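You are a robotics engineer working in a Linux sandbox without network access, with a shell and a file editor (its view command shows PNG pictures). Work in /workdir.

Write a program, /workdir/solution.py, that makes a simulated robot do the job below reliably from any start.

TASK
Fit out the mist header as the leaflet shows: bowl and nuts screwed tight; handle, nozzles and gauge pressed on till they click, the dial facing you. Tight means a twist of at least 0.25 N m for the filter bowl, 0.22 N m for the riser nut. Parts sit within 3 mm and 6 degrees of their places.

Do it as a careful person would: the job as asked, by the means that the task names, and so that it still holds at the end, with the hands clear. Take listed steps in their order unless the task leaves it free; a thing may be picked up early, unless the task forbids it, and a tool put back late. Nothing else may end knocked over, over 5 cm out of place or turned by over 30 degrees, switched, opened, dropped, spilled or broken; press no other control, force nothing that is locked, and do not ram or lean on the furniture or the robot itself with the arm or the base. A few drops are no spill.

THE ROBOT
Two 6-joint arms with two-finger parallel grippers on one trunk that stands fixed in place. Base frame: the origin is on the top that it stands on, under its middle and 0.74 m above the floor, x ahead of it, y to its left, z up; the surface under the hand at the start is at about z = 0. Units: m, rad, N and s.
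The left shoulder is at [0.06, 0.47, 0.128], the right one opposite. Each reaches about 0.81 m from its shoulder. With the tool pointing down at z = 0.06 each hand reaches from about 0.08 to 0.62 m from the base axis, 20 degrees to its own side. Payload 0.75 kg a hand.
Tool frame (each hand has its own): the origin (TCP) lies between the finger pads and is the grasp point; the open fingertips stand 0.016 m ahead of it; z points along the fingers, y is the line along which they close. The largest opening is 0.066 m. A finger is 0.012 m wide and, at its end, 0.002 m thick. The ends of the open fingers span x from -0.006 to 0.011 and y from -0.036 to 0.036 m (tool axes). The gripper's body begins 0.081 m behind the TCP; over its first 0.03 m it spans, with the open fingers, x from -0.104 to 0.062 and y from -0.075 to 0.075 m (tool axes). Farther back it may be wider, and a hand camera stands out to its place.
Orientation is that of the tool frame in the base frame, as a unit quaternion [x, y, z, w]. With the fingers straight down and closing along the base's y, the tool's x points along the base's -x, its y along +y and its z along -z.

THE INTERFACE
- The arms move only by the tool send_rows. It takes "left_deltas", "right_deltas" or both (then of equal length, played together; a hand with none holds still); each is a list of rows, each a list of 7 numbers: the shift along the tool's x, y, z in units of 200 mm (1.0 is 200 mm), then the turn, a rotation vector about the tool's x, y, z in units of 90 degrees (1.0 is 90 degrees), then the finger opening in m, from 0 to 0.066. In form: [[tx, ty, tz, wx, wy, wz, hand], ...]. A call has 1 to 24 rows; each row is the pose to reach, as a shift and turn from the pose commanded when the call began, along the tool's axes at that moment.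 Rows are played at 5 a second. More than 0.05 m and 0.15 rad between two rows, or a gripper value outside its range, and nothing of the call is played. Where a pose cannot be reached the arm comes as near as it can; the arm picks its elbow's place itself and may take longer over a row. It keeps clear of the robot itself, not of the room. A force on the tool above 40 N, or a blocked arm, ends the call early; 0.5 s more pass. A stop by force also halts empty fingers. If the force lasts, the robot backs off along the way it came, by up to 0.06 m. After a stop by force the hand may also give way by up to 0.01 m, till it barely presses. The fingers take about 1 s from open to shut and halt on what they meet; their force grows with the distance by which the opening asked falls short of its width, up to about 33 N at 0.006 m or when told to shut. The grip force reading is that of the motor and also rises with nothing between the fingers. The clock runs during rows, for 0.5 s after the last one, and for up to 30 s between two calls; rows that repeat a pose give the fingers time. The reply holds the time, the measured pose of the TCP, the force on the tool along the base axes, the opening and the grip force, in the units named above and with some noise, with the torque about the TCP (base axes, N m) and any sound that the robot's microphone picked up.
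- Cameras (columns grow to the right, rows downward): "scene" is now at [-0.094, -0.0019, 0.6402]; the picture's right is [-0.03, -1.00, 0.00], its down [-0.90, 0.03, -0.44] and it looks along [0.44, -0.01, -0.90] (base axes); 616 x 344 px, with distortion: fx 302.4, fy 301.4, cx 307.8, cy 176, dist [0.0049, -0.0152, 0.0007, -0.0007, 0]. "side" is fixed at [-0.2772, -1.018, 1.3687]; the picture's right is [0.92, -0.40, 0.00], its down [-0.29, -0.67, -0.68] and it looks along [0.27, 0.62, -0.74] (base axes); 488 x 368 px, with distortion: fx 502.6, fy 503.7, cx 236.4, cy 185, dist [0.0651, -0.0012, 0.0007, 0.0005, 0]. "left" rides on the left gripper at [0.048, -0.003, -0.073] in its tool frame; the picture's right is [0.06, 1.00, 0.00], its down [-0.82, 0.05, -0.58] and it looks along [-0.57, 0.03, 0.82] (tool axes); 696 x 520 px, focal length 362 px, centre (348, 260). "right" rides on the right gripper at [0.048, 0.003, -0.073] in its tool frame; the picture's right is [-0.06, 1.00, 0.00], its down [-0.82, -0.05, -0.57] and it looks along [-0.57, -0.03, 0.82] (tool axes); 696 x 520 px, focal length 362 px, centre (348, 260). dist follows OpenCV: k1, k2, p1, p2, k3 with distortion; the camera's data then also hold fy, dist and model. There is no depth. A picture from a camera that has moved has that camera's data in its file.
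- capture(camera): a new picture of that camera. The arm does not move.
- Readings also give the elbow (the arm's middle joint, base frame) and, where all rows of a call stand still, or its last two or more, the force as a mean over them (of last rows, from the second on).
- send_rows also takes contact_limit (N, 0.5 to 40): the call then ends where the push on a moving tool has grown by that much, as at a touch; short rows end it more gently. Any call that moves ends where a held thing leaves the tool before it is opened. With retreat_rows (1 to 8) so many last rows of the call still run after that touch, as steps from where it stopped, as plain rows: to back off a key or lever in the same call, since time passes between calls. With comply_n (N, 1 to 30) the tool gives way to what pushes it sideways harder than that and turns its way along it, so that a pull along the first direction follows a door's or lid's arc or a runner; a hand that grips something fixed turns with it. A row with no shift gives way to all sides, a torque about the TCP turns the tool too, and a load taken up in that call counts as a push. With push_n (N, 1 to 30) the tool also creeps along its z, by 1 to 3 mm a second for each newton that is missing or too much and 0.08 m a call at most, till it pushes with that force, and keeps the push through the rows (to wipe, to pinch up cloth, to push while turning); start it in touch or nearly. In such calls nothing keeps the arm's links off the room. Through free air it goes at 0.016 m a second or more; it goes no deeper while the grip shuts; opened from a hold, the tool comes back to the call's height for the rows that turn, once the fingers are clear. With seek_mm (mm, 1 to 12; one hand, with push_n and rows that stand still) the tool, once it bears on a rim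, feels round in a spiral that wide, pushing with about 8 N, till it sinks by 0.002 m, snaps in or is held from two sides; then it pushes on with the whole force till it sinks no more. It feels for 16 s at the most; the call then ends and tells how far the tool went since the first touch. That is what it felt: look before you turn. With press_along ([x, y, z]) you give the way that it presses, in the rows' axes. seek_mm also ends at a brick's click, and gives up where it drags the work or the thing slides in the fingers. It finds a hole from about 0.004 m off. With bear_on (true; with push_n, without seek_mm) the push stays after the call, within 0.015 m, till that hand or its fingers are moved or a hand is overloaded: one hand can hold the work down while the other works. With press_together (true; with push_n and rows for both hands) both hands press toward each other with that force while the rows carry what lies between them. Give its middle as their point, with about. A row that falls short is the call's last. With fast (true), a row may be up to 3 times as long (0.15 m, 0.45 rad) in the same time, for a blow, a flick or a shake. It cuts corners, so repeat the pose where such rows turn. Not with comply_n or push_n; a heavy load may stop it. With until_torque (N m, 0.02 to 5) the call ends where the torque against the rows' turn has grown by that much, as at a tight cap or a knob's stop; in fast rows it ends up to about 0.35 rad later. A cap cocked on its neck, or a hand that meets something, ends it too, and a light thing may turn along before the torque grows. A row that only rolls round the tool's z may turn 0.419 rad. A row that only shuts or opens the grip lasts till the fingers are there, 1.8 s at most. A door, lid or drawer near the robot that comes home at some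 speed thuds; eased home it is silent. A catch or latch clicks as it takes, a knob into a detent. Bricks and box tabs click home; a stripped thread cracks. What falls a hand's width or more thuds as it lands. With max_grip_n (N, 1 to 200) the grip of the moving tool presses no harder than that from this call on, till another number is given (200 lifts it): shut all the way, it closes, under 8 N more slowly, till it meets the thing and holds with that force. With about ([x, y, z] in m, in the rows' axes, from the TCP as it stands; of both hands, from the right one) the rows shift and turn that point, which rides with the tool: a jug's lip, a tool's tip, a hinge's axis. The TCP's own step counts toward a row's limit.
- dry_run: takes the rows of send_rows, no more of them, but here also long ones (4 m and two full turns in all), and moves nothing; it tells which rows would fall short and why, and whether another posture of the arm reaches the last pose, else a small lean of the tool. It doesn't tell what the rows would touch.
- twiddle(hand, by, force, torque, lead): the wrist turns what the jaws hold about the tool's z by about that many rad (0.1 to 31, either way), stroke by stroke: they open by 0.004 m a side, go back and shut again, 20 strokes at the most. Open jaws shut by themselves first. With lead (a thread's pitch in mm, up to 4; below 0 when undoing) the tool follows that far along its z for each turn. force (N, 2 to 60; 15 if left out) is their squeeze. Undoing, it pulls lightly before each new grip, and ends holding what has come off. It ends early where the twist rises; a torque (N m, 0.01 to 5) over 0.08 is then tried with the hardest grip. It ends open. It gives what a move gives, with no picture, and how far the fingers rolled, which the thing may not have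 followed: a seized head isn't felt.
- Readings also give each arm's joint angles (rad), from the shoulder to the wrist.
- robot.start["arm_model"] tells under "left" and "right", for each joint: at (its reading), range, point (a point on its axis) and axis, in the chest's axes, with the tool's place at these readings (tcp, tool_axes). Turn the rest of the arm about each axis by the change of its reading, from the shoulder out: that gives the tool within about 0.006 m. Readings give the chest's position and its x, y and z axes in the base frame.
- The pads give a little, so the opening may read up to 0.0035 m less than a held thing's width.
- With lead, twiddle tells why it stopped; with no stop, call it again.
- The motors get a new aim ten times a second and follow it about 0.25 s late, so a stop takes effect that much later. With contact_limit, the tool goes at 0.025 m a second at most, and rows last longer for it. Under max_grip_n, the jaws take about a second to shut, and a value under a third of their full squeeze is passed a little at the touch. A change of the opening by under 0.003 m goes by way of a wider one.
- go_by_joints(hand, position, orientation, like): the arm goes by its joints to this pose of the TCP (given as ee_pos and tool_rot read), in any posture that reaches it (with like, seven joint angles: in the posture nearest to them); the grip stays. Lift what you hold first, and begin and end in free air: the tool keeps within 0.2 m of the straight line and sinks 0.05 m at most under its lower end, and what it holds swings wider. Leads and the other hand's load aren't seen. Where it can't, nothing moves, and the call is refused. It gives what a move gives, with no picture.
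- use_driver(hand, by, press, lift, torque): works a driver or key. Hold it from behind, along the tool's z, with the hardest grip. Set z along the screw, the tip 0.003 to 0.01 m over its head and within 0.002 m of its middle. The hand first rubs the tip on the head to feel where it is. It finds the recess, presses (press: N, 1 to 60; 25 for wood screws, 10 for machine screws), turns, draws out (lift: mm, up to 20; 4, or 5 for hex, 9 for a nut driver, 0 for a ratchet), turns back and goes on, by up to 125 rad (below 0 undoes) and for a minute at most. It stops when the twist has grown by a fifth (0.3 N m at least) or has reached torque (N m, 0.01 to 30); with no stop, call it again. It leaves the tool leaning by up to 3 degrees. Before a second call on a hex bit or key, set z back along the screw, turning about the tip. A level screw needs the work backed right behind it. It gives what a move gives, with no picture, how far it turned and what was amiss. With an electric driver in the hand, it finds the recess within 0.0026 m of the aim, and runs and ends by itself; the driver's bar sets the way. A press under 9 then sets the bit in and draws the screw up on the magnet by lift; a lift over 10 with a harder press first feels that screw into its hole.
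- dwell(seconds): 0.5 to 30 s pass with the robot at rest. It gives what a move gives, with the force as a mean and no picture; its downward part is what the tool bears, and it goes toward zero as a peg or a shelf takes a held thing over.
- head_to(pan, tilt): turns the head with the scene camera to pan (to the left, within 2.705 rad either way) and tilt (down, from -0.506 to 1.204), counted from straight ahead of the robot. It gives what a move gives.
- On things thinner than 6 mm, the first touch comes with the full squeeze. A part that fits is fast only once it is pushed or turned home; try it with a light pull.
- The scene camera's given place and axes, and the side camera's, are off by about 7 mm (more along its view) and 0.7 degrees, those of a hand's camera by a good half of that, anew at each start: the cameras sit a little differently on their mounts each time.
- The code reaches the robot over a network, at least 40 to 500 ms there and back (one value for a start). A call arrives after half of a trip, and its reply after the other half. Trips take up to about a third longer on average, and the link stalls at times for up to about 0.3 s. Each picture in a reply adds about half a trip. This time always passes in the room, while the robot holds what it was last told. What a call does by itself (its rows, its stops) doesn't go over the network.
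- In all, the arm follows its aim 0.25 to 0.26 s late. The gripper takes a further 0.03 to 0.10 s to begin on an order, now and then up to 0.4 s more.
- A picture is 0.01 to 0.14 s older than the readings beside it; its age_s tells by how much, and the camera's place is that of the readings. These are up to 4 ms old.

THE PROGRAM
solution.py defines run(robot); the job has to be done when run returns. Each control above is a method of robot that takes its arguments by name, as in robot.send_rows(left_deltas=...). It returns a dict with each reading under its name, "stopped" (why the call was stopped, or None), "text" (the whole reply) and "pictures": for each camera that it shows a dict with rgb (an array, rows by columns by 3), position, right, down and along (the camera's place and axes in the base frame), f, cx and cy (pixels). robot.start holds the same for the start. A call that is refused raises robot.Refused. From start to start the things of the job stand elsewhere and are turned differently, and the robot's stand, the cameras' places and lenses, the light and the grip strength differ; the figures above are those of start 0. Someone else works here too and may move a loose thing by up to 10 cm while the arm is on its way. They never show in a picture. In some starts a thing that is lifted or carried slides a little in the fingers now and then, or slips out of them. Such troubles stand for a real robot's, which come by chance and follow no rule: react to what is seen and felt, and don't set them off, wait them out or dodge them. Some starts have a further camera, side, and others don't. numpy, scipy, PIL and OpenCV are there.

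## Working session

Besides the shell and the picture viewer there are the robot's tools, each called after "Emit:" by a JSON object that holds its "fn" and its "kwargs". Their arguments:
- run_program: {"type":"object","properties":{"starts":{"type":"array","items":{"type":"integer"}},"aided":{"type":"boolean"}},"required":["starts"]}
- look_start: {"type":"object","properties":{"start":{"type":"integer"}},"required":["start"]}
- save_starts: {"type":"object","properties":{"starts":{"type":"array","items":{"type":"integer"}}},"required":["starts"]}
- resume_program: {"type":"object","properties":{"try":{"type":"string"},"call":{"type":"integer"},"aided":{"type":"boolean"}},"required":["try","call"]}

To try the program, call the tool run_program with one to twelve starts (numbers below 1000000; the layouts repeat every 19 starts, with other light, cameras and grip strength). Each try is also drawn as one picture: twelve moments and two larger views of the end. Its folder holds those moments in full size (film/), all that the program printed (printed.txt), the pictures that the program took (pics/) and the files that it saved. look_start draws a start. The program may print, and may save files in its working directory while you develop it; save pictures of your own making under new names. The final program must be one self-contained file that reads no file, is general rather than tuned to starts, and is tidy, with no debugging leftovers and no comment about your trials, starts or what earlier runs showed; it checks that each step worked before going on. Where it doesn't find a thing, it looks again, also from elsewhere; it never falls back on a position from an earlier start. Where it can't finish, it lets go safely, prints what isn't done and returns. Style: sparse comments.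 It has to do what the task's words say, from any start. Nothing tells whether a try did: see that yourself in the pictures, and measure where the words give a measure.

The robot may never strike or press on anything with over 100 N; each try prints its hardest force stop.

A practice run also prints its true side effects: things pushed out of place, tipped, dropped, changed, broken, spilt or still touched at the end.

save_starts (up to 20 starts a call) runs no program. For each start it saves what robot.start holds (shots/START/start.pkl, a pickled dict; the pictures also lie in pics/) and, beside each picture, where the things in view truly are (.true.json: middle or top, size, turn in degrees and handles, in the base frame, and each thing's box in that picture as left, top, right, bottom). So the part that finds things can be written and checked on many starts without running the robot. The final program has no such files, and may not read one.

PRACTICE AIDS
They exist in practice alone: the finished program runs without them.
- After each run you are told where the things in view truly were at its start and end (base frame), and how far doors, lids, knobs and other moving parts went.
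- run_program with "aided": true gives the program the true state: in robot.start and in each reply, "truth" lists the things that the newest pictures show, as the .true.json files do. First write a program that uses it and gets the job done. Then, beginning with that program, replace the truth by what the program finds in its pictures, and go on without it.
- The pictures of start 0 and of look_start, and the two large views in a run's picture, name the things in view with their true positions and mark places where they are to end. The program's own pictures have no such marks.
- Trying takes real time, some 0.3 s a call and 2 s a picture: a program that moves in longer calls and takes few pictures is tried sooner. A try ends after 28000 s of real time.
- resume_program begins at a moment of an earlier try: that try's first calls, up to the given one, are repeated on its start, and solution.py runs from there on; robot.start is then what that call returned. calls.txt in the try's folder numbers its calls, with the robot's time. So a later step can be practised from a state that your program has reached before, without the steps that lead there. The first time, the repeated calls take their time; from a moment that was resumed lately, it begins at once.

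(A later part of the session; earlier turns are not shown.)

Emit:
{"fn": "run_program", "kwargs": {"starts": [0]}}

```text
start 0: the program ran to its end; ended at 14 s after 13 calls; force stops 0; side effects: none; picture: runs/002_start0/film.png
truly, at the start (base frame, m): filter seal middle [0.13, 0.313, 0.021], turned -97.0 degrees; filter screen middle [0.4, 0.292, 0.039], turned 160.0 degrees; riser middle [0.232, -0.005, 0.056], turned -98.0 degrees; riser middle [0.226, -0.049, 0.056], turned -98.0 degrees; riser middle [0.22, -0.094, 0.056], turned -98.0 degrees; valve handle middle [0.107, 0.18, 0.01], turned 167.0 degrees; filter bowl middle [0.133, 0.008, 0.043], turned -166.0 degrees; pressure gauge middle [0.064, -0.096, 0.04], turned -1.0 degrees; riser nut middle [0.168, -0.213, 0.01], turned -79.0 degrees; mist nozzle middle [0.316, -0.224, 0.016], turned -137.0 degrees; riser nut middle [0.378, -0.228, 0.01], turned -157.0 degrees; mist nozzle middle [0.322, -0.316, 0.016], turned 50.0 degrees; riser nut middle [0.423, -0.049, 0.01], turned -155.0 degrees; mist nozzle middle [0.473, -0.026, 0.016], turned 81.0 degrees; fittings block middle [0.231, -0.015, 0.011], turned -98.0 degrees; seal rest middle [0.13, 0.313, 0.009], turned -97.0 degrees
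truly, at the end (base frame, m): filter seal middle [0.13, 0.313, 0.021], turned -97.0 degrees; filter screen middle [0.4, 0.292, 0.039], turned 160.0 degrees; riser middle [0.232, -0.005, 0.056], turned -98.0 degrees; riser middle [0.226, -0.049, 0.056], turned -98.0 degrees; riser middle [0.22, -0.094, 0.056], turned -98.0 degrees; valve handle middle [0.107, 0.18, 0.01], turned 167.0 degrees; filter bowl middle [0.133, 0.008, 0.043], turned -166.0 degrees; pressure gauge middle [0.064, -0.096, 0.04], turned -1.0 degrees; riser nut middle [0.168, -0.213, 0.01], turned -79.0 degrees; mist nozzle middle [0.316, -0.224, 0.016], turned -137.0 degrees; riser nut middle [0.378, -0.228, 0.01], turned -157.0 degrees; mist nozzle middle [0.322, -0.316, 0.016], turned 50.0 degrees; riser nut middle [0.423, -0.049, 0.01], turned -155.0 degrees; mist nozzle middle [0.473, -0.026, 0.016], turned 81.0 degrees; leaflet middle [0.604, 0.022, 0.133], turned -88.0 degrees; fittings block middle [0.231, -0.015, 0.011], turned -98.0 degrees
time: 9.3
left_ee_pos: [0.4729, 0.1467, 0.314]
left_tool_rot: [0.003, 0.929, 0.01, 0.371]
left_force: [4.1, -6.0, 3.1]
left_ft_torque: [0.03, 0.01, 0.13]
left_finger_gap: 0.0659
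left_finger_force: 0.0
left_joint angles: [0.871, 0.253, 0.0, 1.133, -0.597, 1.278, 0.899]
left_elbow: [0.145, 0.3689, 0.4038]
right_ee_pos: [0.3006, -0.3487, 0.2747]
right_tool_rot: [-0.001, 1.0, -0.004, -0.009]
right_force: [2.6, 2.5, 1.1]
right_ft_torque: [-0.05, 0.0, -0.08]
right_finger_gap: 0.0659
right_finger_force: 0.0
right_joint angles: [0.466, -0.274, 0.0, 1.707, 0.0, 1.73, 0.464]
right_elbow: [0.0389, -0.4812, 0.4331]
chest position: [0.0, -0.0001, 0.1282]
chest axes: [[1.0, 0.0, 0.0], [0.0, 1.0, 0.0], [0.0, 0.0, 1.0]]
head pan, tilt: [-0.03, 1.11] []
taken ['stopped', 'text', 'taken', 'pictures']
refused it found no way there; nothing moved
time: 11.8
left_ee_pos: [0.4179, 0.1447, 0.3666]
left_tool_rot: [0.006, 0.93, 0.014, 0.367]
left_force: [0.0, 0.3, -2.5]
left_ft_torque: [-0.09, -0.02, -0.02]
left_finger_gap: 0.0659
left_finger_force: 0.0
left_joint angles: [0.979, 0.188, 0.0, 1.04, -0.62, 1.475, 0.887]
left_elbow: [0.124, 0.375, 0.4119]
right_ee_pos: [0.3005, -0.3489, 0.2746]
right_tool_rot: [-0.001, 1.0, -0.004, -0.009]
right_force: [1.6, 1.8, 1.7]
right_ft_torque: [-0.05, 0.04, -0.09]
right_finger_gap: 0.0659
right_finger_force: 0.0
right_joint angles: [0.466, -0.274, 0.0, 1.707, 0.0, 1.73, 0.464]
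right_elbow: [0.0389, -0.4812, 0.4331]
left joints allow a turn about the tool's z of: [3.84, -2.094]
chest position: [0.0, -0.0001, 0.1282]
chest axes: [[1.0, 0.0, 0.0], [0.0, 1.0, 0.0], [0.0, 0.0, 1.0]]
head pan, tilt: [-0.03, 1.11] []
{'stopped': None, 'text': 'every row is in reach', 'every row is in reach': '', 'pictures': {}}
time: 13.7
left_ee_pos: [0.4174, 0.1452, 0.3674]
left_tool_rot: [0.005, 0.93, 0.014, 0.367]
left_force: [0.5, 0.1, -2.8]
left_ft_torque: [-0.1, -0.01, -0.04]
left_finger_gap: 0.0659
left_finger_force: 0.3
left_joint angles: [0.979, 0.187, 0.0, 1.037, -0.621, 1.478, 0.887]
left_elbow: [0.124, 0.375, 0.4119]
right_ee_pos: [0.3004, -0.349, 0.2746]
right_tool_rot: [-0.001, 1.0, -0.004, -0.009]
right_force: [1.8, 1.4, 0.8]
right_ft_torque: [-0.06, -0.04, -0.06]
right_finger_gap: 0.0659
right_finger_force: 0.2
right_joint angles: [0.466, -0.276, 0.0, 1.707, 0.0, 1.728, 0.464]
right_elbow: [0.0379, -0.4808, 0.433]
chest position: [0.0, -0.0001, 0.1282]
chest axes: [[1.0, 0.0, 0.0], [0.0, 1.0, 0.0], [0.0, 0.0, 1.0]]
head pan, tilt: [0.002, 0.702] []
```

```bash
cd /workdir; ls -R runs/002_start0 | head -60; head -c 1500 runs/002_start0/printed.txt; cat runs/002_start0/calls.txt; python3 -c "
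import cv2,glob,numpy as np
fs=sorted(glob.glob('runs/002_start0/pics/*left.png'))
print(fs)
ims=[cv2.imread(f)[::-1,::-1] for f in fs[1:5]]
cv2.imwrite('view/a.png',np.vstack([np.hstack(ims[:2]),np.hstack(ims[2:4])]))
"
```

```text
runs/002_start0:
calls.txt
film
film.png
pics
printed.txt
solution.py

runs/002_start0/film:
00_0s.png
01_0s.png
02_5s.png
03_5s.png
04_5s.png
05_5s.png
06_12s.png
07_12s.png
08_12s.png
09_12s.png
10_14s.png
11_14s.png

runs/002_start0/pics:
000_left.json
000_left.png
000_right.json
000_right.png
000_scene.json
000_scene.png
000_side.json
000_side.png
003_left.json
003_left.png
006_left.json
006_left.png
008_left.json
008_left.png
010_left.json
010_left.png
['Refused', 'start']
/workdir/runs/002_start0 ['.link', 'solution.py', 'printed.txt', 'pics'] True
time: 1.6
left_ee_pos: [0.3036, 0.182, 0.2442]
left_tool_rot: [0.002, 1.0, 0.007, -0.005]
left_force: [0.9, -1.7, 0.9]
left_ft_torque: [0.0, 0.04, -0.05]
left_finger_gap: 0.0659
left_finger_force: 0.1
left_joint angles: [0.869, 0.073, 0.0, 1.428, 0.0, 1.658, 0.864]
left_elbow: [0.1121, 0.4077, 0.4229]
right_ee_pos: [0.3013, -0.3483, 0.2754]
right_tool_rot: [0.0, 1.0, -0.004, -0.008]
right_force: [2.1, 1.4, 2.2]
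right_ft_torque: [-0.07, -0.02, -0.1]
right_finger_gap: 0.0659
right_finger_force: 0.0
right_joint angles: [0.468, -0.271, 0.0, 1.702, 0.0, 1.73, 0.466]
right_elbow: [0.0389, -0.4802, 0.4331]
chest position: [0.0, -0.0001, 0.1282]
chest axes: [[1.0, -0.0001, 0.0], [0.0001, 1.0, 0.0], [0.0, 0.0, 1.0]]
head pan, tilt: [-0.03, 1.11] []
time: 3.2
left_ee_pos: [0.399, 0.101, 0.2889]
left_tool_rot: [0.004, 0.957, 0.012, 0.289]
left_force: [-3.4, 6.2, -3.1]
left_ft_torque: [0.06, 0.09, -0.05]
left_finger_gap: 0.0659
left_finger_force: 0.1
left_joint angles: [1.021, 0.288, 0.0, 1.093, -0.506, 1.459, 0.991]
left_elbow: [0.1339, 0.3479, 0.3989]
right_ee_pos: [0.3008, -0.3485, 0.2751]
right_tool_rot: [-0.001, 1.0, -0.004, -0.008]
right_force: [3.4, 1.0, 1.9]
right_ft_torque: [-0.11, 0.0, -0.04]
right_finger_gap: 0.0659
right_finger_force: 0.1
right_joint angles: [0.468, -0.272, 0.0, 1.703, 0.0, 1.73, 0.464]
right_elbow: [0.0389, -0.4812, 0.4331]
chest position: [0.0, -0.0001, 0.12821 1.6 s go_by_joints
2 3.2 s go_by_joints
3 3.5 s capture
4 5.2 s go_by_joints
5 5.6 s capture
6 7.4 s go_by_joints
7 7.8 s capture
8 9.3 s go_by_joints
9 9.7 s capture
10 11.8 s send_rows
11 12.1 s dry_run
12 13.7 s head_to
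['runs/002_start0/pics/000_left.png', 'runs/002_start0/pics/003_left.png', 'runs/002_start0/pics/006_left.png', 'runs/002_start0/pics/008_left.png', 'runs/002_start0/pics/010_left.png']
```

View /workdir/view/a.png

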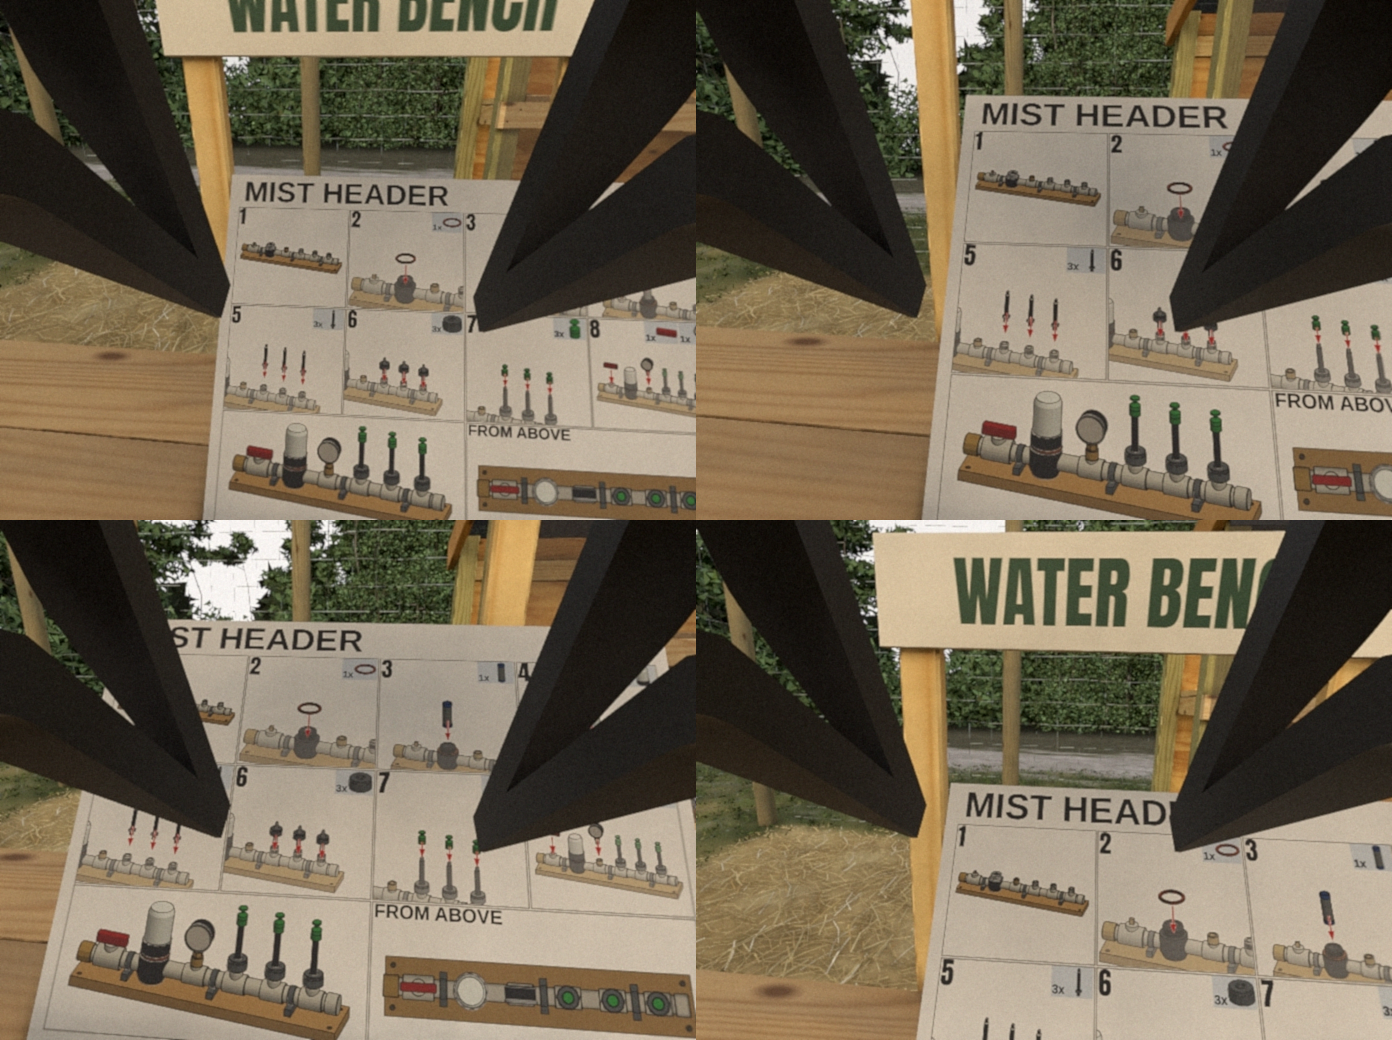

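```bash
cd /workdir; cat > dev.py <<'E'
import numpy as np, pickle, os, cv2
from scipy.spatial.transform import Rotation as R
DOWN=R.from_quat([0,1,0,0])
def ori(yaw=0,tilt=0,roll=0):
    return R.from_euler('z',yaw,degrees=True)*R.from_euler('y',-tilt,degrees=True)*R.from_euler('x',roll,degrees=True)*DOWN
class Rec:
    def __init__(s,robot): s.r=robot; s.last=robot.start; s.shots=[]; s.calls=[]
    def call(s,name,**k):
        r=getattr(s.r,name)(**k)
        if 'left_ee_pos' in r: s.last=r
        s.calls.append((name,k,{a:b for a,b in r.items() if a!='pictures'}))
        return r
    def go(s,h,p,q):
        try:
            s.call('go_by_joints',hand=h,position=[float(v) for v in p],orientation=[float(v) for v in q.as_quat()]); return True
        except s.r.Refused as e:
            print('refused',h,np.round(p,3),e); return False
    def shot(s,cam,tag=''):
        r=s.call('capture',camera=cam)
        d=dict(r['pictures'][cam]); d['cam']=cam; d['tag']=tag; d['state']={a:b for a,b in s.last.items() if a not in('pictures','text')}; d['truth']=r.get('truth')
        s.shots.append(d); return d
    def save(s):
        pickle.dump({'shots':s.shots,'calls':s.calls,'start':s.r.start},open('rec.pkl','wb'))
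E
cat > solution.py <<'E'
import sys; sys.path.insert(0,'/workdir')
from dev import *
def run(robot):
    c=Rec(robot)
    c.go('right',[0.3,-0.35,0.28],DOWN)
    def look(h,target,yaw,tilt,dist,tag):
        q=ori(yaw,tilt); cam=np.array([0.048,0,-0.073]); a=np.radians(20)
        d=q.apply([-np.sin(a),0,np.cos(a)])
        p=np.array(target)-d*dist-q.apply(cam)
        if c.go(h,p+[0,0,0.0],q):
            c.call('dwell',seconds=0.5); c.shot(h,tag)
    for y in (0.20,0.10,0.0):
        look('left',[0.34,y,0.04],0,0,0.19,'hdr')
    for y in (0.20,0.08):
        look('left',[0.34,y,0.04],0,35,0.22,'hdrside')
    c.go('left',[0.3,0.2,0.2],DOWN)
    look('left',[0.34,0.2,0.04],-90,30,0.20,'hdrend')
    look('left',[0.40,0.292,0.04],-30,30,0.20,'screen')
    c.go('left',[0.25,0.25,0.2],DOWN)
    look('left',[0.13,0.313,0.02],0,0,0.15,'seal')
    look('left',[0.107,0.18,0.01],-90,0,0.15,'handle')
    look('left',[0.107,0.18,0.01],-90,30,0.17,'handle')
    c.go('left',[0.15,0.2,0.2],ori(-90))
    look('left',[0.133,0.008,0.04],-90,35,0.20,'bowl')
    look('left',[0.232,-0.005,0.05],-70,35,0.22,'riser')
    c.go('left',[0.25,0.3,0.25],DOWN)
    look('right',[0.34,-0.12,0.04],0,0,0.19,'hdr')
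    look('right',[0.34,-0.10,0.04],0,35,0.24,'hdrside')
    look('right',[0.34,-0.12,0.04],90,30,0.2,'hdrend')
    look('right',[0.316,-0.224,0.016],45,30,0.15,'nozzle')
    c.go('right',[0.2,-0.25,0.2],ori(45))
    look('right',[0.168,-0.213,0.01],90,0,0.13,'nut')
    look('right',[0.168,-0.213,0.01],90,30,0.15,'nut')
    look('right',[0.064,-0.096,0.04],90,35,0.2,'gauge')
    c.go('right',[0.25,-0.2,0.25],ori(45))
    look('right',[0.60,-0.08,0.17],0,45,0.25,'leaflet')
    look('right',[0.58,-0.08,0.10],0,35,0.22,'leaflet')
    c.go('right',[0.3,-0.35,0.28],DOWN)
    c.shot('scene')
    c.save()
E
cat > mont.py <<'E'
import sys,pickle,cv2,numpy as np
def mont(ims,out,cols=2,scale=1):
    h=max(i.shape[0] for i in ims); w=max(i.shape[1] for i in ims)
    ims=[cv2.copyMakeBorder(i,0,h-i.shape[0],0,w-i.shape[1],0) for i in ims]
    while len(ims)%cols: ims.append(ims[0]*0)
    m=np.vstack([np.hstack(ims[i:i+cols]) for i in range(0,len(ims),cols)])
    if scale!=1: m=cv2.resize(m,None,fx=scale,fy=scale,interpolation=cv2.INTER_AREA if scale<1 else cv2.INTER_CUBIC)
    cv2.imwrite(out,m)
def lab(im,t):
    im=np.ascontiguousarray(im); cv2.putText(im,str(t),(4,18),0,0.6,(0,255,255),2); return im
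E
```

```text
(no output)
```

Emit:
{"fn": "run_program", "kwargs": {"starts": [0], "aided": true}}

```text
start 0: the program ran to its end; ended at 94 s after 72 calls; force stops 0; side effects: none; picture: runs/003_start0/film.png
truly, at the start (base frame, m): filter seal middle [0.13, 0.313, 0.021], turned -97.0 degrees; filter screen middle [0.4, 0.292, 0.039], turned 160.0 degrees; riser middle [0.232, -0.005, 0.056], turned -98.0 degrees; riser middle [0.226, -0.049, 0.056], turned -98.0 degrees; riser middle [0.22, -0.094, 0.056], turned -98.0 degrees; valve handle middle [0.107, 0.18, 0.01], turned 167.0 degrees; filter bowl middle [0.133, 0.008, 0.043], turned -166.0 degrees; pressure gauge middle [0.064, -0.096, 0.04], turned -1.0 degrees; riser nut middle [0.168, -0.213, 0.01], turned -79.0 degrees; mist nozzle middle [0.316, -0.224, 0.016], turned -137.0 degrees; riser nut middle [0.378, -0.228, 0.01], turned -157.0 degrees; mist nozzle middle [0.322, -0.316, 0.016], turned 50.0 degrees; riser nut middle [0.423, -0.049, 0.01], turned -155.0 degrees; mist nozzle middle [0.473, -0.026, 0.016], turned 81.0 degrees; fittings block middle [0.231, -0.015, 0.011], turned -98.0 degrees; seal rest middle [0.13, 0.313, 0.009], turned -97.0 degrees
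truly, at the end (base frame, m): filter seal middle [0.13, 0.313, 0.021], turned -97.0 degrees; filter screen middle [0.4, 0.292, 0.039], turned 160.0 degrees; riser middle [0.232, -0.005, 0.056], turned -98.0 degrees; riser middle [0.226, -0.049, 0.056], turned -98.0 degrees; riser middle [0.22, -0.093, 0.056], turned -99.0 degrees; valve handle middle [0.107, 0.18, 0.01], turned 167.0 degrees; filter bowl middle [0.133, 0.008, 0.043], turned -166.0 degrees; pressure gauge middle [0.064, -0.096, 0.04], turned -1.0 degrees; riser nut middle [0.168, -0.213, 0.01], turned -79.0 degrees; mist nozzle middle [0.316, -0.224, 0.016], turned -137.0 degrees; riser nut middle [0.378, -0.228, 0.01], turned -157.0 degrees; mist nozzle middle [0.322, -0.316, 0.016], turned 50.0 degrees; riser nut middle [0.423, -0.049, 0.01], turned -155.0 degrees; mist nozzle middle [0.473, -0.026, 0.016], turned 81.0 degrees; seal rest middle [0.13, 0.313, 0.009], turned -97.0 degrees; fittings block middle [0.231, -0.015, 0.011], turned -98.0 degrees
```

```bash
cd /workdir; cat runs/003_start0/printed.txt; python3 -c "
from mont import *
d=pickle.load(open('runs/003_start0/rec.pkl','rb'))
S=d['shots']
for i,s in enumerate(S): print(i,s['cam'],s['tag'],s['position'],s['along'])
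ims=[lab(s['rgb'][::-1,::-1,::-1].copy(),f'{i} '+s['tag']) for i,s in enumerate(S)]
mont(ims[:6],'view/a.png',3)
mont(ims[6:12],'view/b.png',3)
mont(ims[12:18],'view/c.png',3)
mont(ims[18:22],'view/d.png',2)
"
```

```text
0 left hdr [0.2747 0.1951 0.2151] [ 0.5699  0.0361 -0.8209]
1 left hdr [0.276  0.0981 0.2102] [ 0.5625  0.0476 -0.8254]
2 left hdr [ 0.277  -0.0023  0.2081] [ 0.5626  0.0514 -0.8252]
3 left hdrside [0.1613 0.1958 0.1605] [ 0.9344  0.0491 -0.3526]
4 left hdrside [0.1617 0.08   0.159 ] [ 0.9366  0.0414 -0.348 ]
5 left hdrend [0.3375 0.3507 0.1621] [ 0.0189 -0.8999 -0.4357]
6 left screen [0.2674 0.3665 0.1648] [ 0.7911 -0.4194 -0.4453]
7 left seal [0.0801 0.3096 0.159 ] [ 0.567   0.0437 -0.8226]
8 left handle [0.1047 0.2337 0.1463] [ 0.0317 -0.5572 -0.8298]
9 left handle [0.1037 0.3095 0.1167] [ 0.0262 -0.9001 -0.4348]
10 left bowl [0.1317 0.1714 0.1526] [ 0.0362 -0.9347 -0.3534]
11 left riser [0.1657 0.1656 0.1691] [ 0.3431 -0.8667 -0.3621]
12 right hdr [ 0.2738 -0.1198  0.2121] [ 0.5609 -0.0478 -0.8265]
13 right hdrside [ 0.1442 -0.0975  0.1679] [ 0.9351 -0.0449 -0.3515]
14 right hdrend [ 0.3353 -0.2719  0.1613] [ 0.0236  0.8975 -0.4404]
15 right nozzle [ 0.2322 -0.3053  0.1088] [ 0.6599  0.6085 -0.4407]
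16 right nut [ 0.1648 -0.2584  0.1316] [ 0.0415  0.5707 -0.8201]
17 right nut [ 0.1635 -0.3275  0.1042] [ 0.0272  0.9014 -0.4321]
18 right gauge [ 0.062  -0.2648  0.1479] [ 0.0304  0.9285 -0.3701]
19 right leaflet [ 0.3738 -0.0799  0.2655] [ 0.98   -0.0454 -0.1937]
20 right leaflet [ 0.3973 -0.0769  0.2161] [ 0.9322 -0.0464 -0.359 ]
21 scene  [-0.094  -0.0019  0.6402] [ 0.4442 -0.0131 -0.8958]
```

View /workdir/view/a.png

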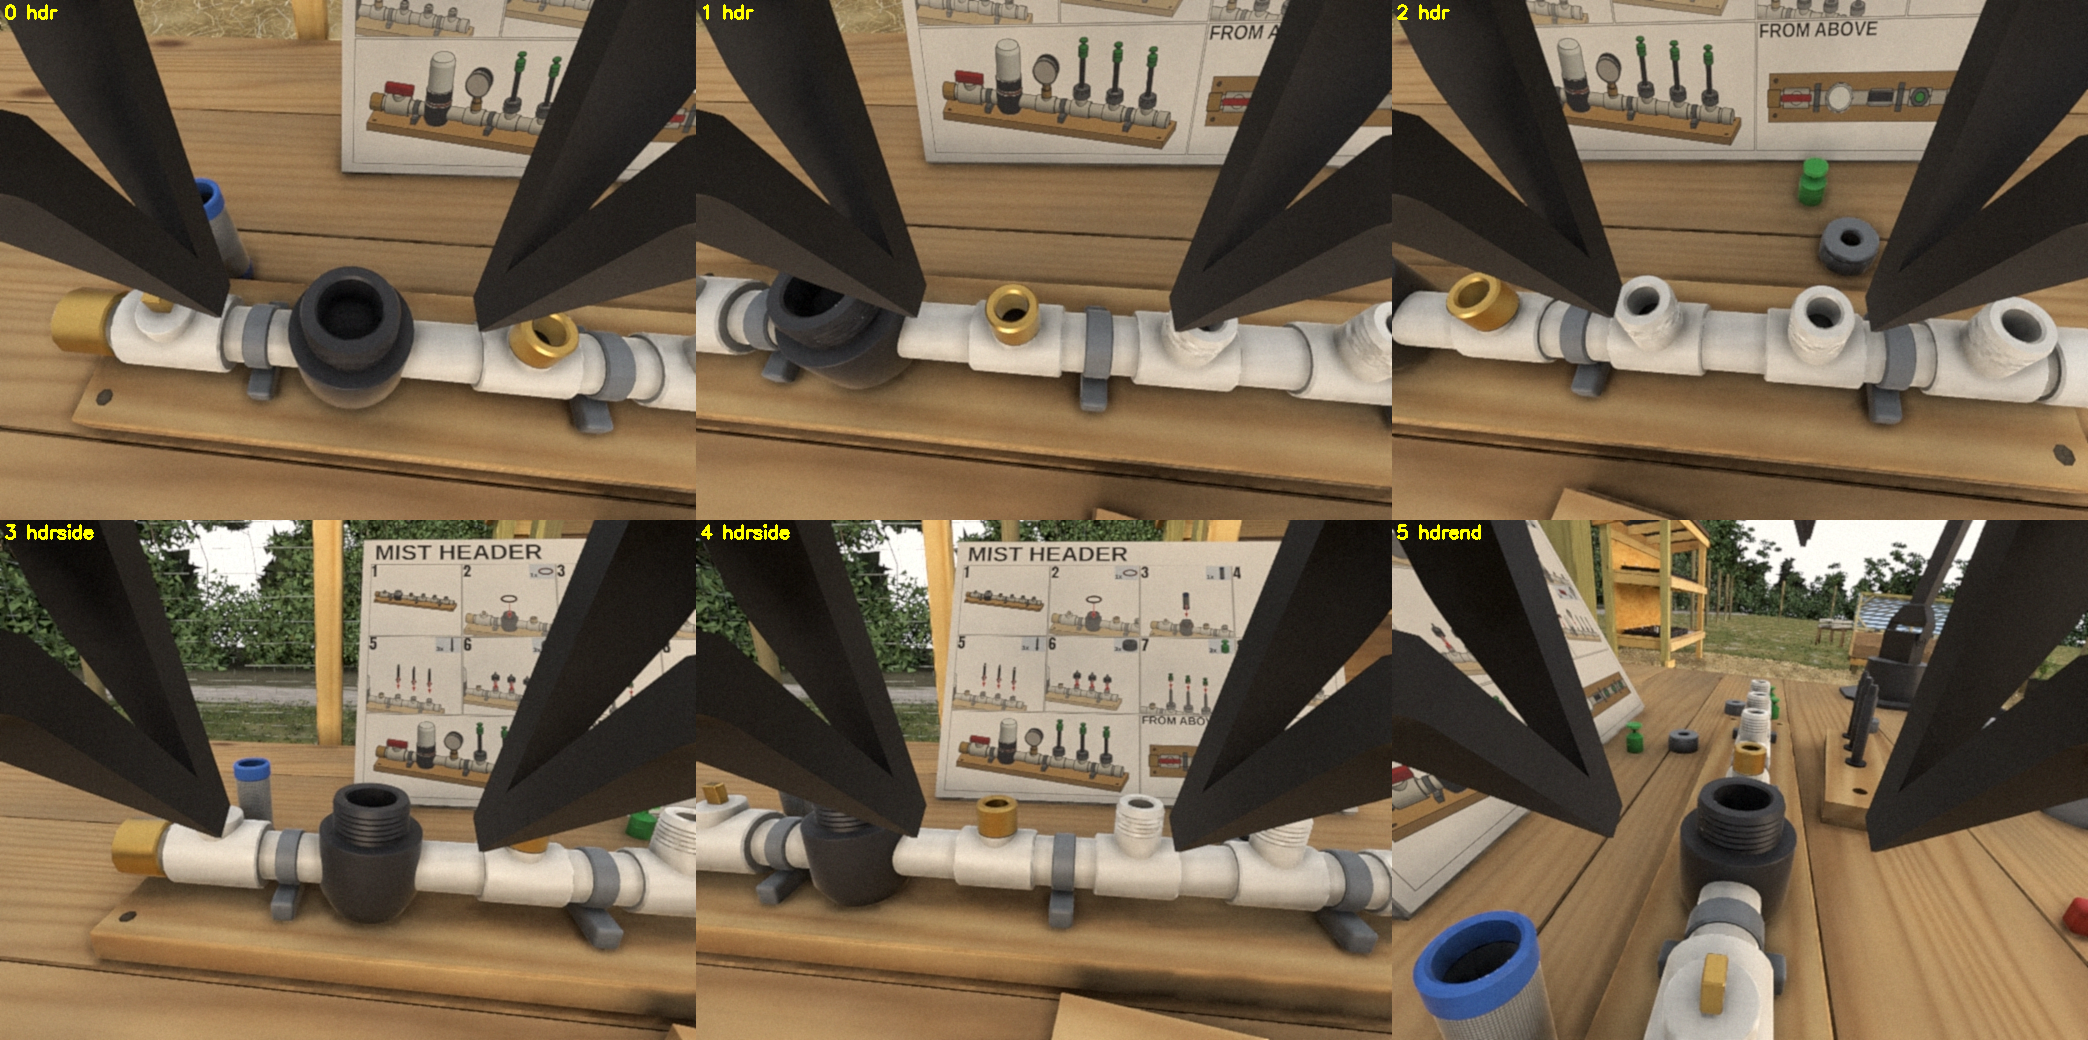

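View /workdir/view/b.png

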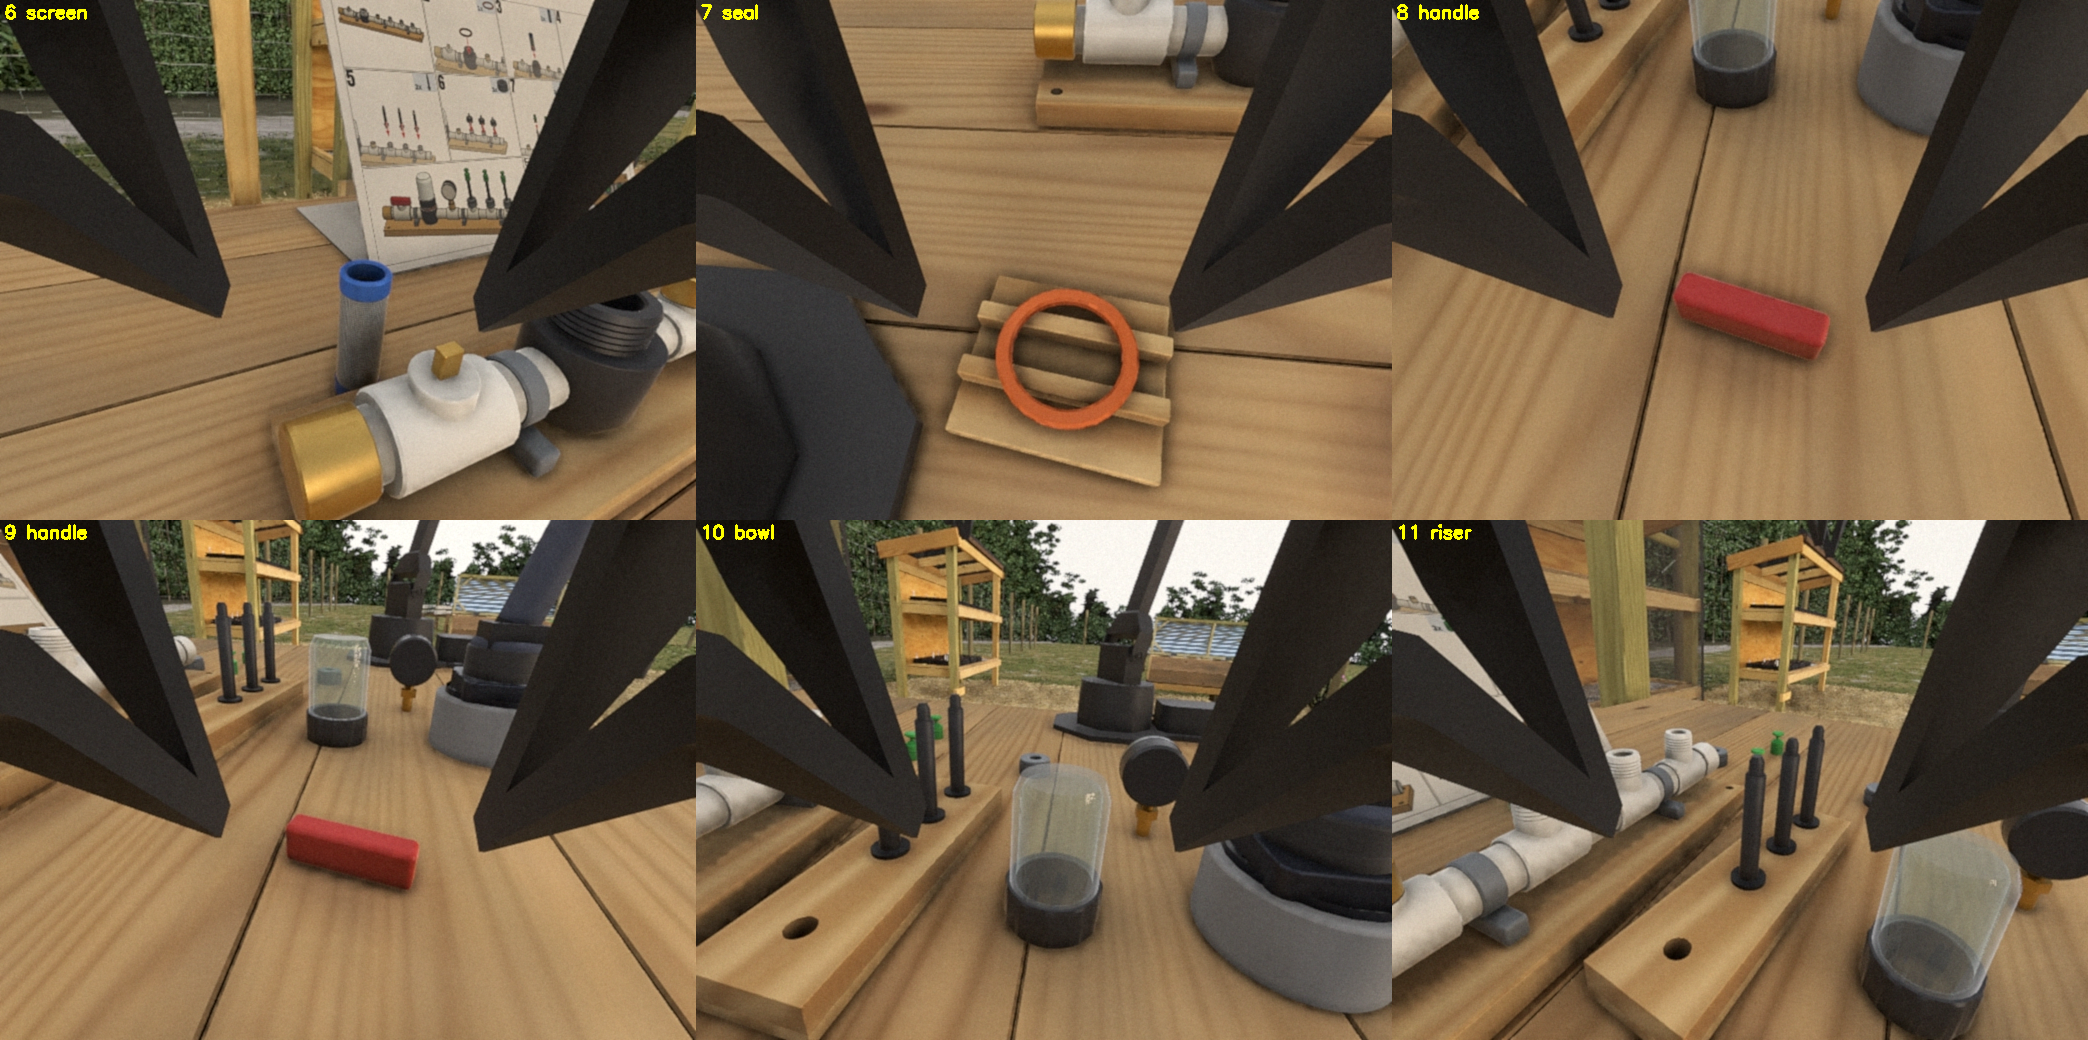

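View /workdir/view/c.png

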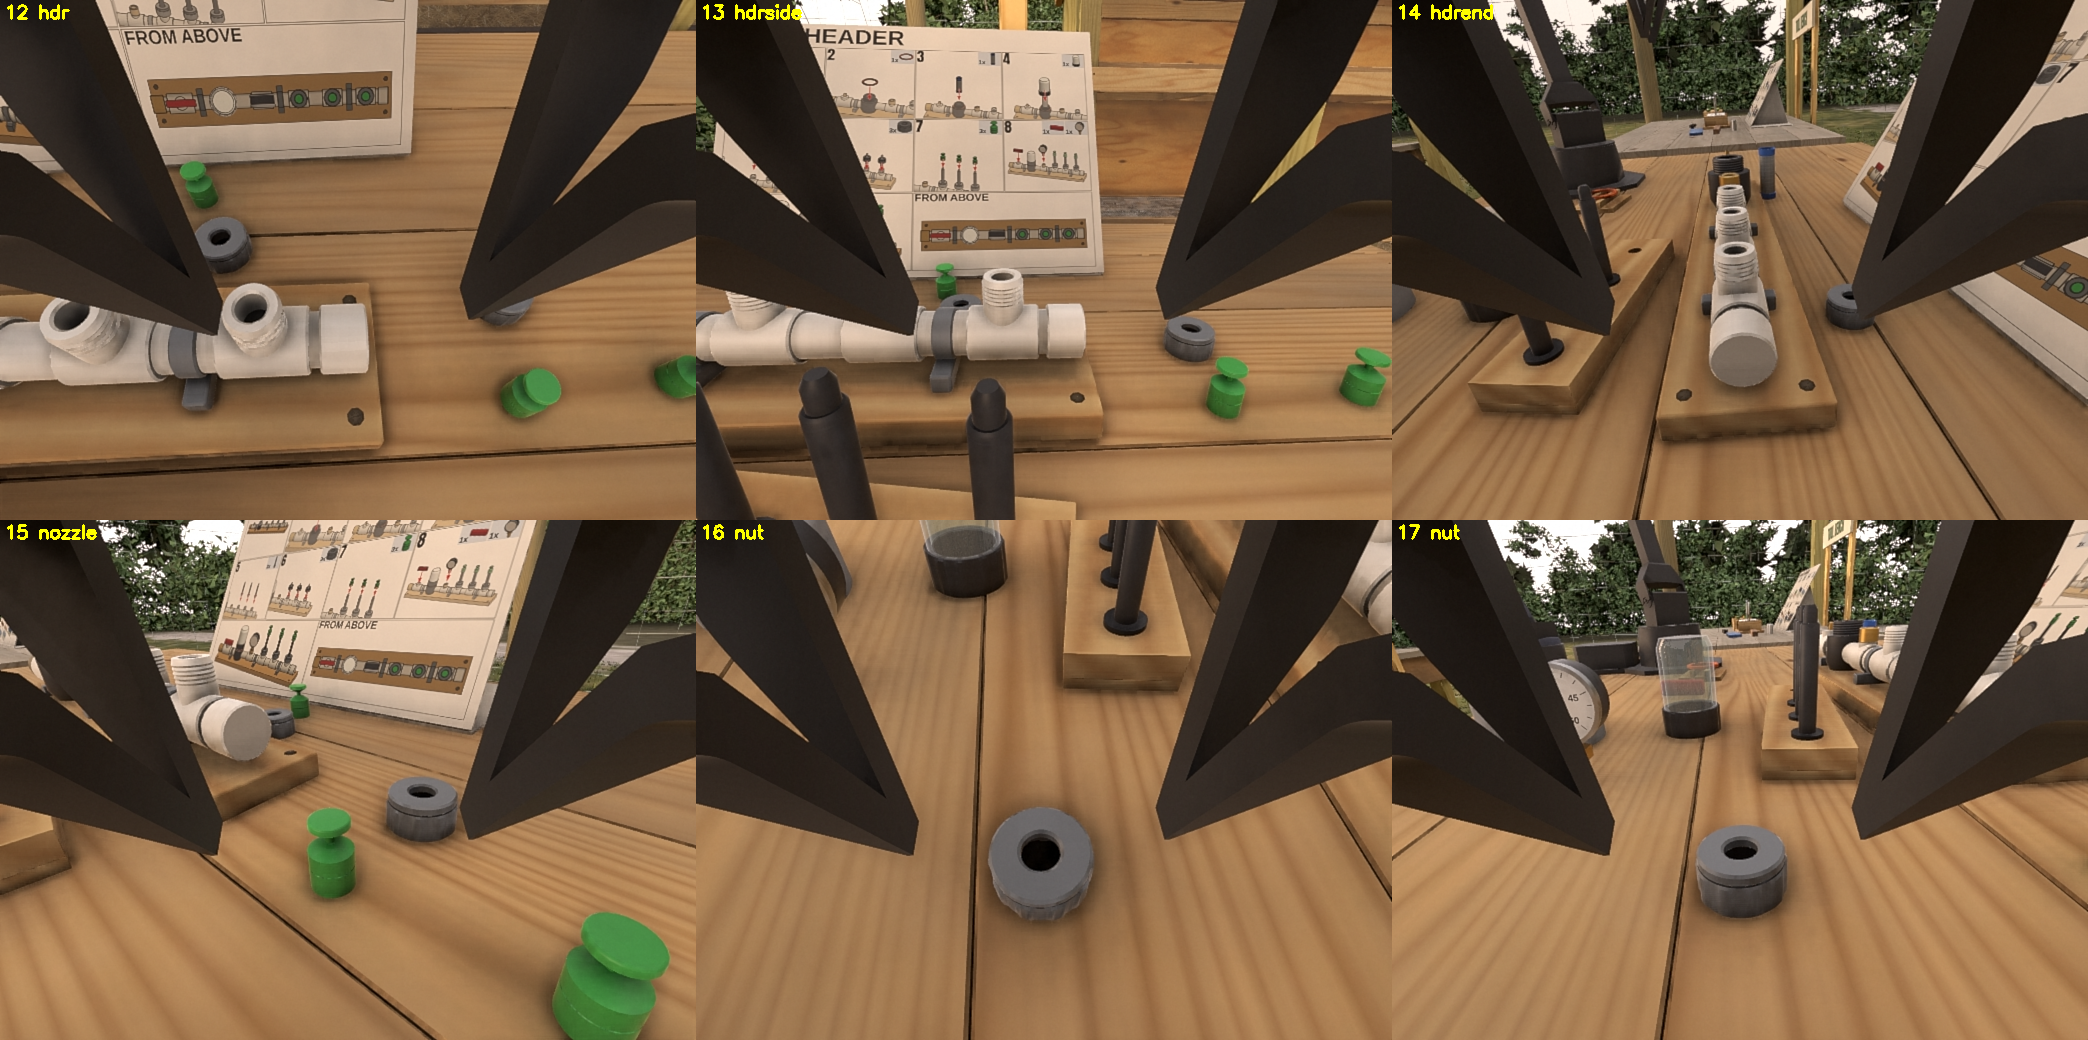

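View /workdir/view/d.png

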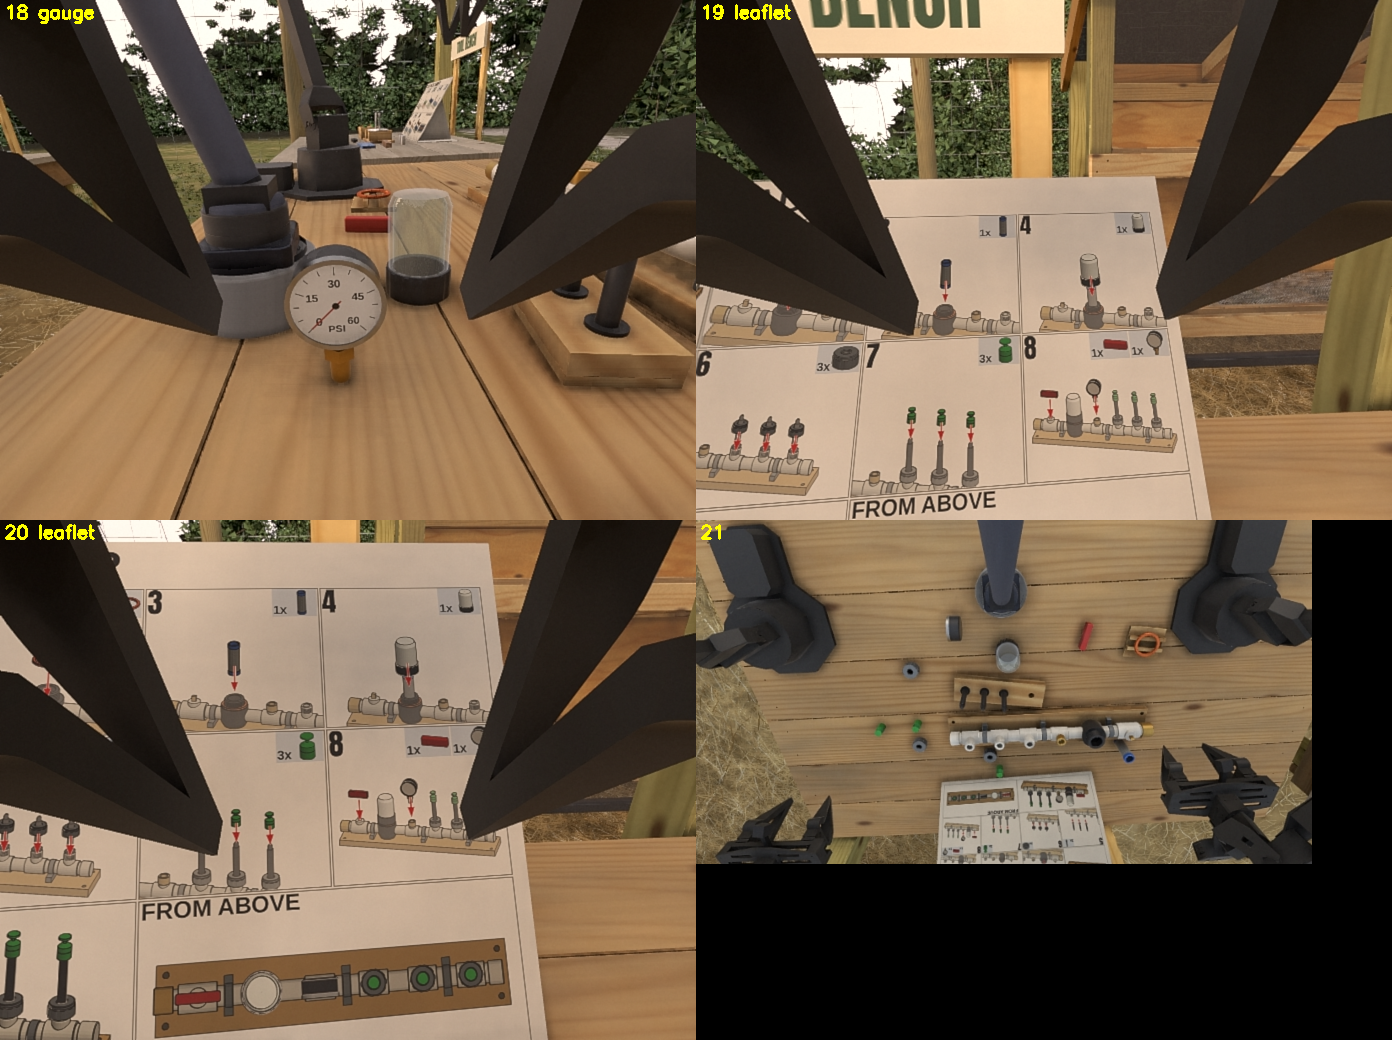

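```bash
cd /workdir; cat > ba0.py <<'E'
import pickle,numpy as np
from scipy.spatial.transform import Rotation as R
from scipy.optimize import least_squares
S=pickle.load(open('runs/003_start0/rec.pkl','rb'))['shots']
obs={0:dict(F=(349,305),G=(549,329),sLN=(104,397),V=(155,297)),
1:dict(G=(316,309),S1=(510,308),F=(122,287)),
2:dict(G=(78,295),S1=(254,298),S2=(429,309),S3=(630,322),sRN=(672,454),n1=(458,238),z1=(424,167)),
3:dict(F=(371,277),sLN=(128,396),sc=(252,245)),
4:dict(V=(18,269),G=(301,282),S1=(444,283)),
5:dict(V=(323,453),F=(349,278),G=(358,227),S1=(363,194),S2=(366,175),S3=(368,165),sc=(84,430),n1=(291,214),z1=(242,205)),
6:dict(V=(447,349),sc=(366,272)),
12:dict(S2=(70,318),S3=(251,305),sRF=(349,300),sRN=(355,416),n1=(220,237),z1=(194,172),z2=(540,386)),
13:dict(S3=(306,276),sRN=(381,398),n2=(494,328),z2=(536,367),z3=(673,358),z1=(249,267),r2=(122,370),r3=(292,381)),
14:dict(S3=(345,249),S2=(340,211),S1=(338,189),sRN=(292,395),sRF=(415,385),sc=(376,150))}
known=dict(n1=(.423,-.049,.019),n2=(.378,-.228,.019),z1=(.473,-.026,.032),z2=(.316,-.224,.032),z3=(.322,-.316,.032),sc=(.4,.292,.077),r2=(.226,-.049,.103),r3=(.22,-.094,.103))
ids=list(obs)
def pts(p):
    o=np.array([p[0],p[1],0]); Rh=R.from_euler('z',p[2])
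    d=dict(V=(p[3],0,p[4]),F=(p[5],0,p[6]),G=(p[7],0,p[8]),S1=(p[9],0,p[12]),S2=(p[10],0,p[12]),S3=(p[11],0,p[12]),sLN=(-p[13],-p[14],p[15]),sRN=(p[13],-p[14],p[15]),sRF=(p[13],p[14],p[15]))
    d={k:o+Rh.apply(v) for k,v in d.items()}; d.update({k:np.array(v) for k,v in known.items()}); return d
def res(x):
    P=pts(x[:16]); r=[]
    for n,i in enumerate(ids):
        s=S[i]; c=x[16+6*n:22+6*n]
        M=R.from_rotvec(c[3:]).as_matrix()@np.array([s['right'],s['down'],s['along']]).T; t=s['position']+c[:3]
        for k,(u,v) in obs[i].items():
            q=M.T@(P[k]-t); r+=[(348+362*q[0]/q[2]-(695-u))/1.5,(260+362*q[1]/q[2]-(519-v))/1.5]
        r+=list(c[:3]/0.008)+list(c[3:]/0.06)
    return np.array(r)
x0=np.r_[0.345,0.08,-1.6,-.2,.08,-.115,.09,-.035,.075,.04,.11,.18,.08,.23,.03,.018,np.zeros(6*len(ids))]
o=least_squares(res,x0,loss='soft_l1')
print(np.round(o.x[:16],4), np.abs(res(o.x)).max())
for n,i in enumerate(ids):
    c=o.x[16+6*n:22+6*n]; print(i,S[i]['cam'],np.round(c[:3]*1000,1),np.round(np.degrees(c[3:]),1),S[i]['state'][S[i]['cam']+'_joint angles'])
pickle.dump((ids,o.x),open('ba0.pkl','wb'))
E
python3 ba0.py
python3 -c "
from mont import *
S=pickle.load(open('runs/003_start0/rec.pkl','rb'))['shots']
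def crop(i,x,y,w=116,h=110): return cv2.resize(S[i]['rgb'][::-1,::-1,::-1][y-h//2:y+h//2,x-w//2:x+w//2],(464,440),interpolation=cv2.INTER_CUBIC)
mont([crop(12,255,325),crop(13,306,315),crop(1,316,330),crop(3,371,330,160,152),crop(0,349,335,160,152),crop(6,447,385,140,132),crop(15,330,335),crop(17,350,350)],'view/a.png',4)"
```

```text
[ 0.3394  0.0998 -1.5649 -0.1891  0.0767 -0.1047  0.083  -0.0244  0.0765
  0.0513  0.1184  0.1897  0.0804  0.2322  0.0324  0.0183] 3.1457622809550116
0 left [-0.6  0.6 -1. ] [0.9 1.1 2.8] [0.803, 0.096, 0.0, 1.74, 0.0, 1.311, 0.799]
1 left [-3.4  1.7 -1.6] [1.5 0.1 1.6] [0.949, 0.353, 0.0, 1.393, 0.0, 1.419, 0.946]
2 left [ 0.7  4.2 -3.8] [0.7 0.3 2. ] [1.058, 0.716, 0.0, 0.791, 0.0, 1.662, 1.052]
3 left [-2.2  5.2 -2. ] [-0.8 -0.6  2.5] [1.325, -0.141, 0.0, 2.201, -0.684, 1.059, 1.662]
4 left [ 1.8  4.4 -1.1] [-0.   0.3  2.4] [1.396, 0.204, 0.0, 1.775, -0.66, 1.157, 1.662]
5 left [-3.2  0.5  0.7] [-0.2  1.9  2.3] [0.333, -0.091, 0.0, 2.131, 0.578, 1.028, -1.522]
6 left [-7.1  1.2  1.6] [-0.1  1.2  3.3] [0.44, -0.389, 0.0, 2.403, 0.07, 0.632, -0.131]
12 right [ 0.8 -4.6  2.4] [0.5 0.9 0.6] [0.925, 0.295, 0.0, 1.477, 0.0, 1.395, 0.92]
13 right [ 0.4 -5.9 -3.2] [-1.2  0.2  0.2] [1.431, 0.14, 0.0, 1.833, -0.651, 1.187, 1.679]
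14 right [ 3.5 -3.6 -1.1] [ 1.3 -0.1  0.6] [0.565, 0.016, 0.0, 2.011, 0.55, 0.923, -1.297]
```

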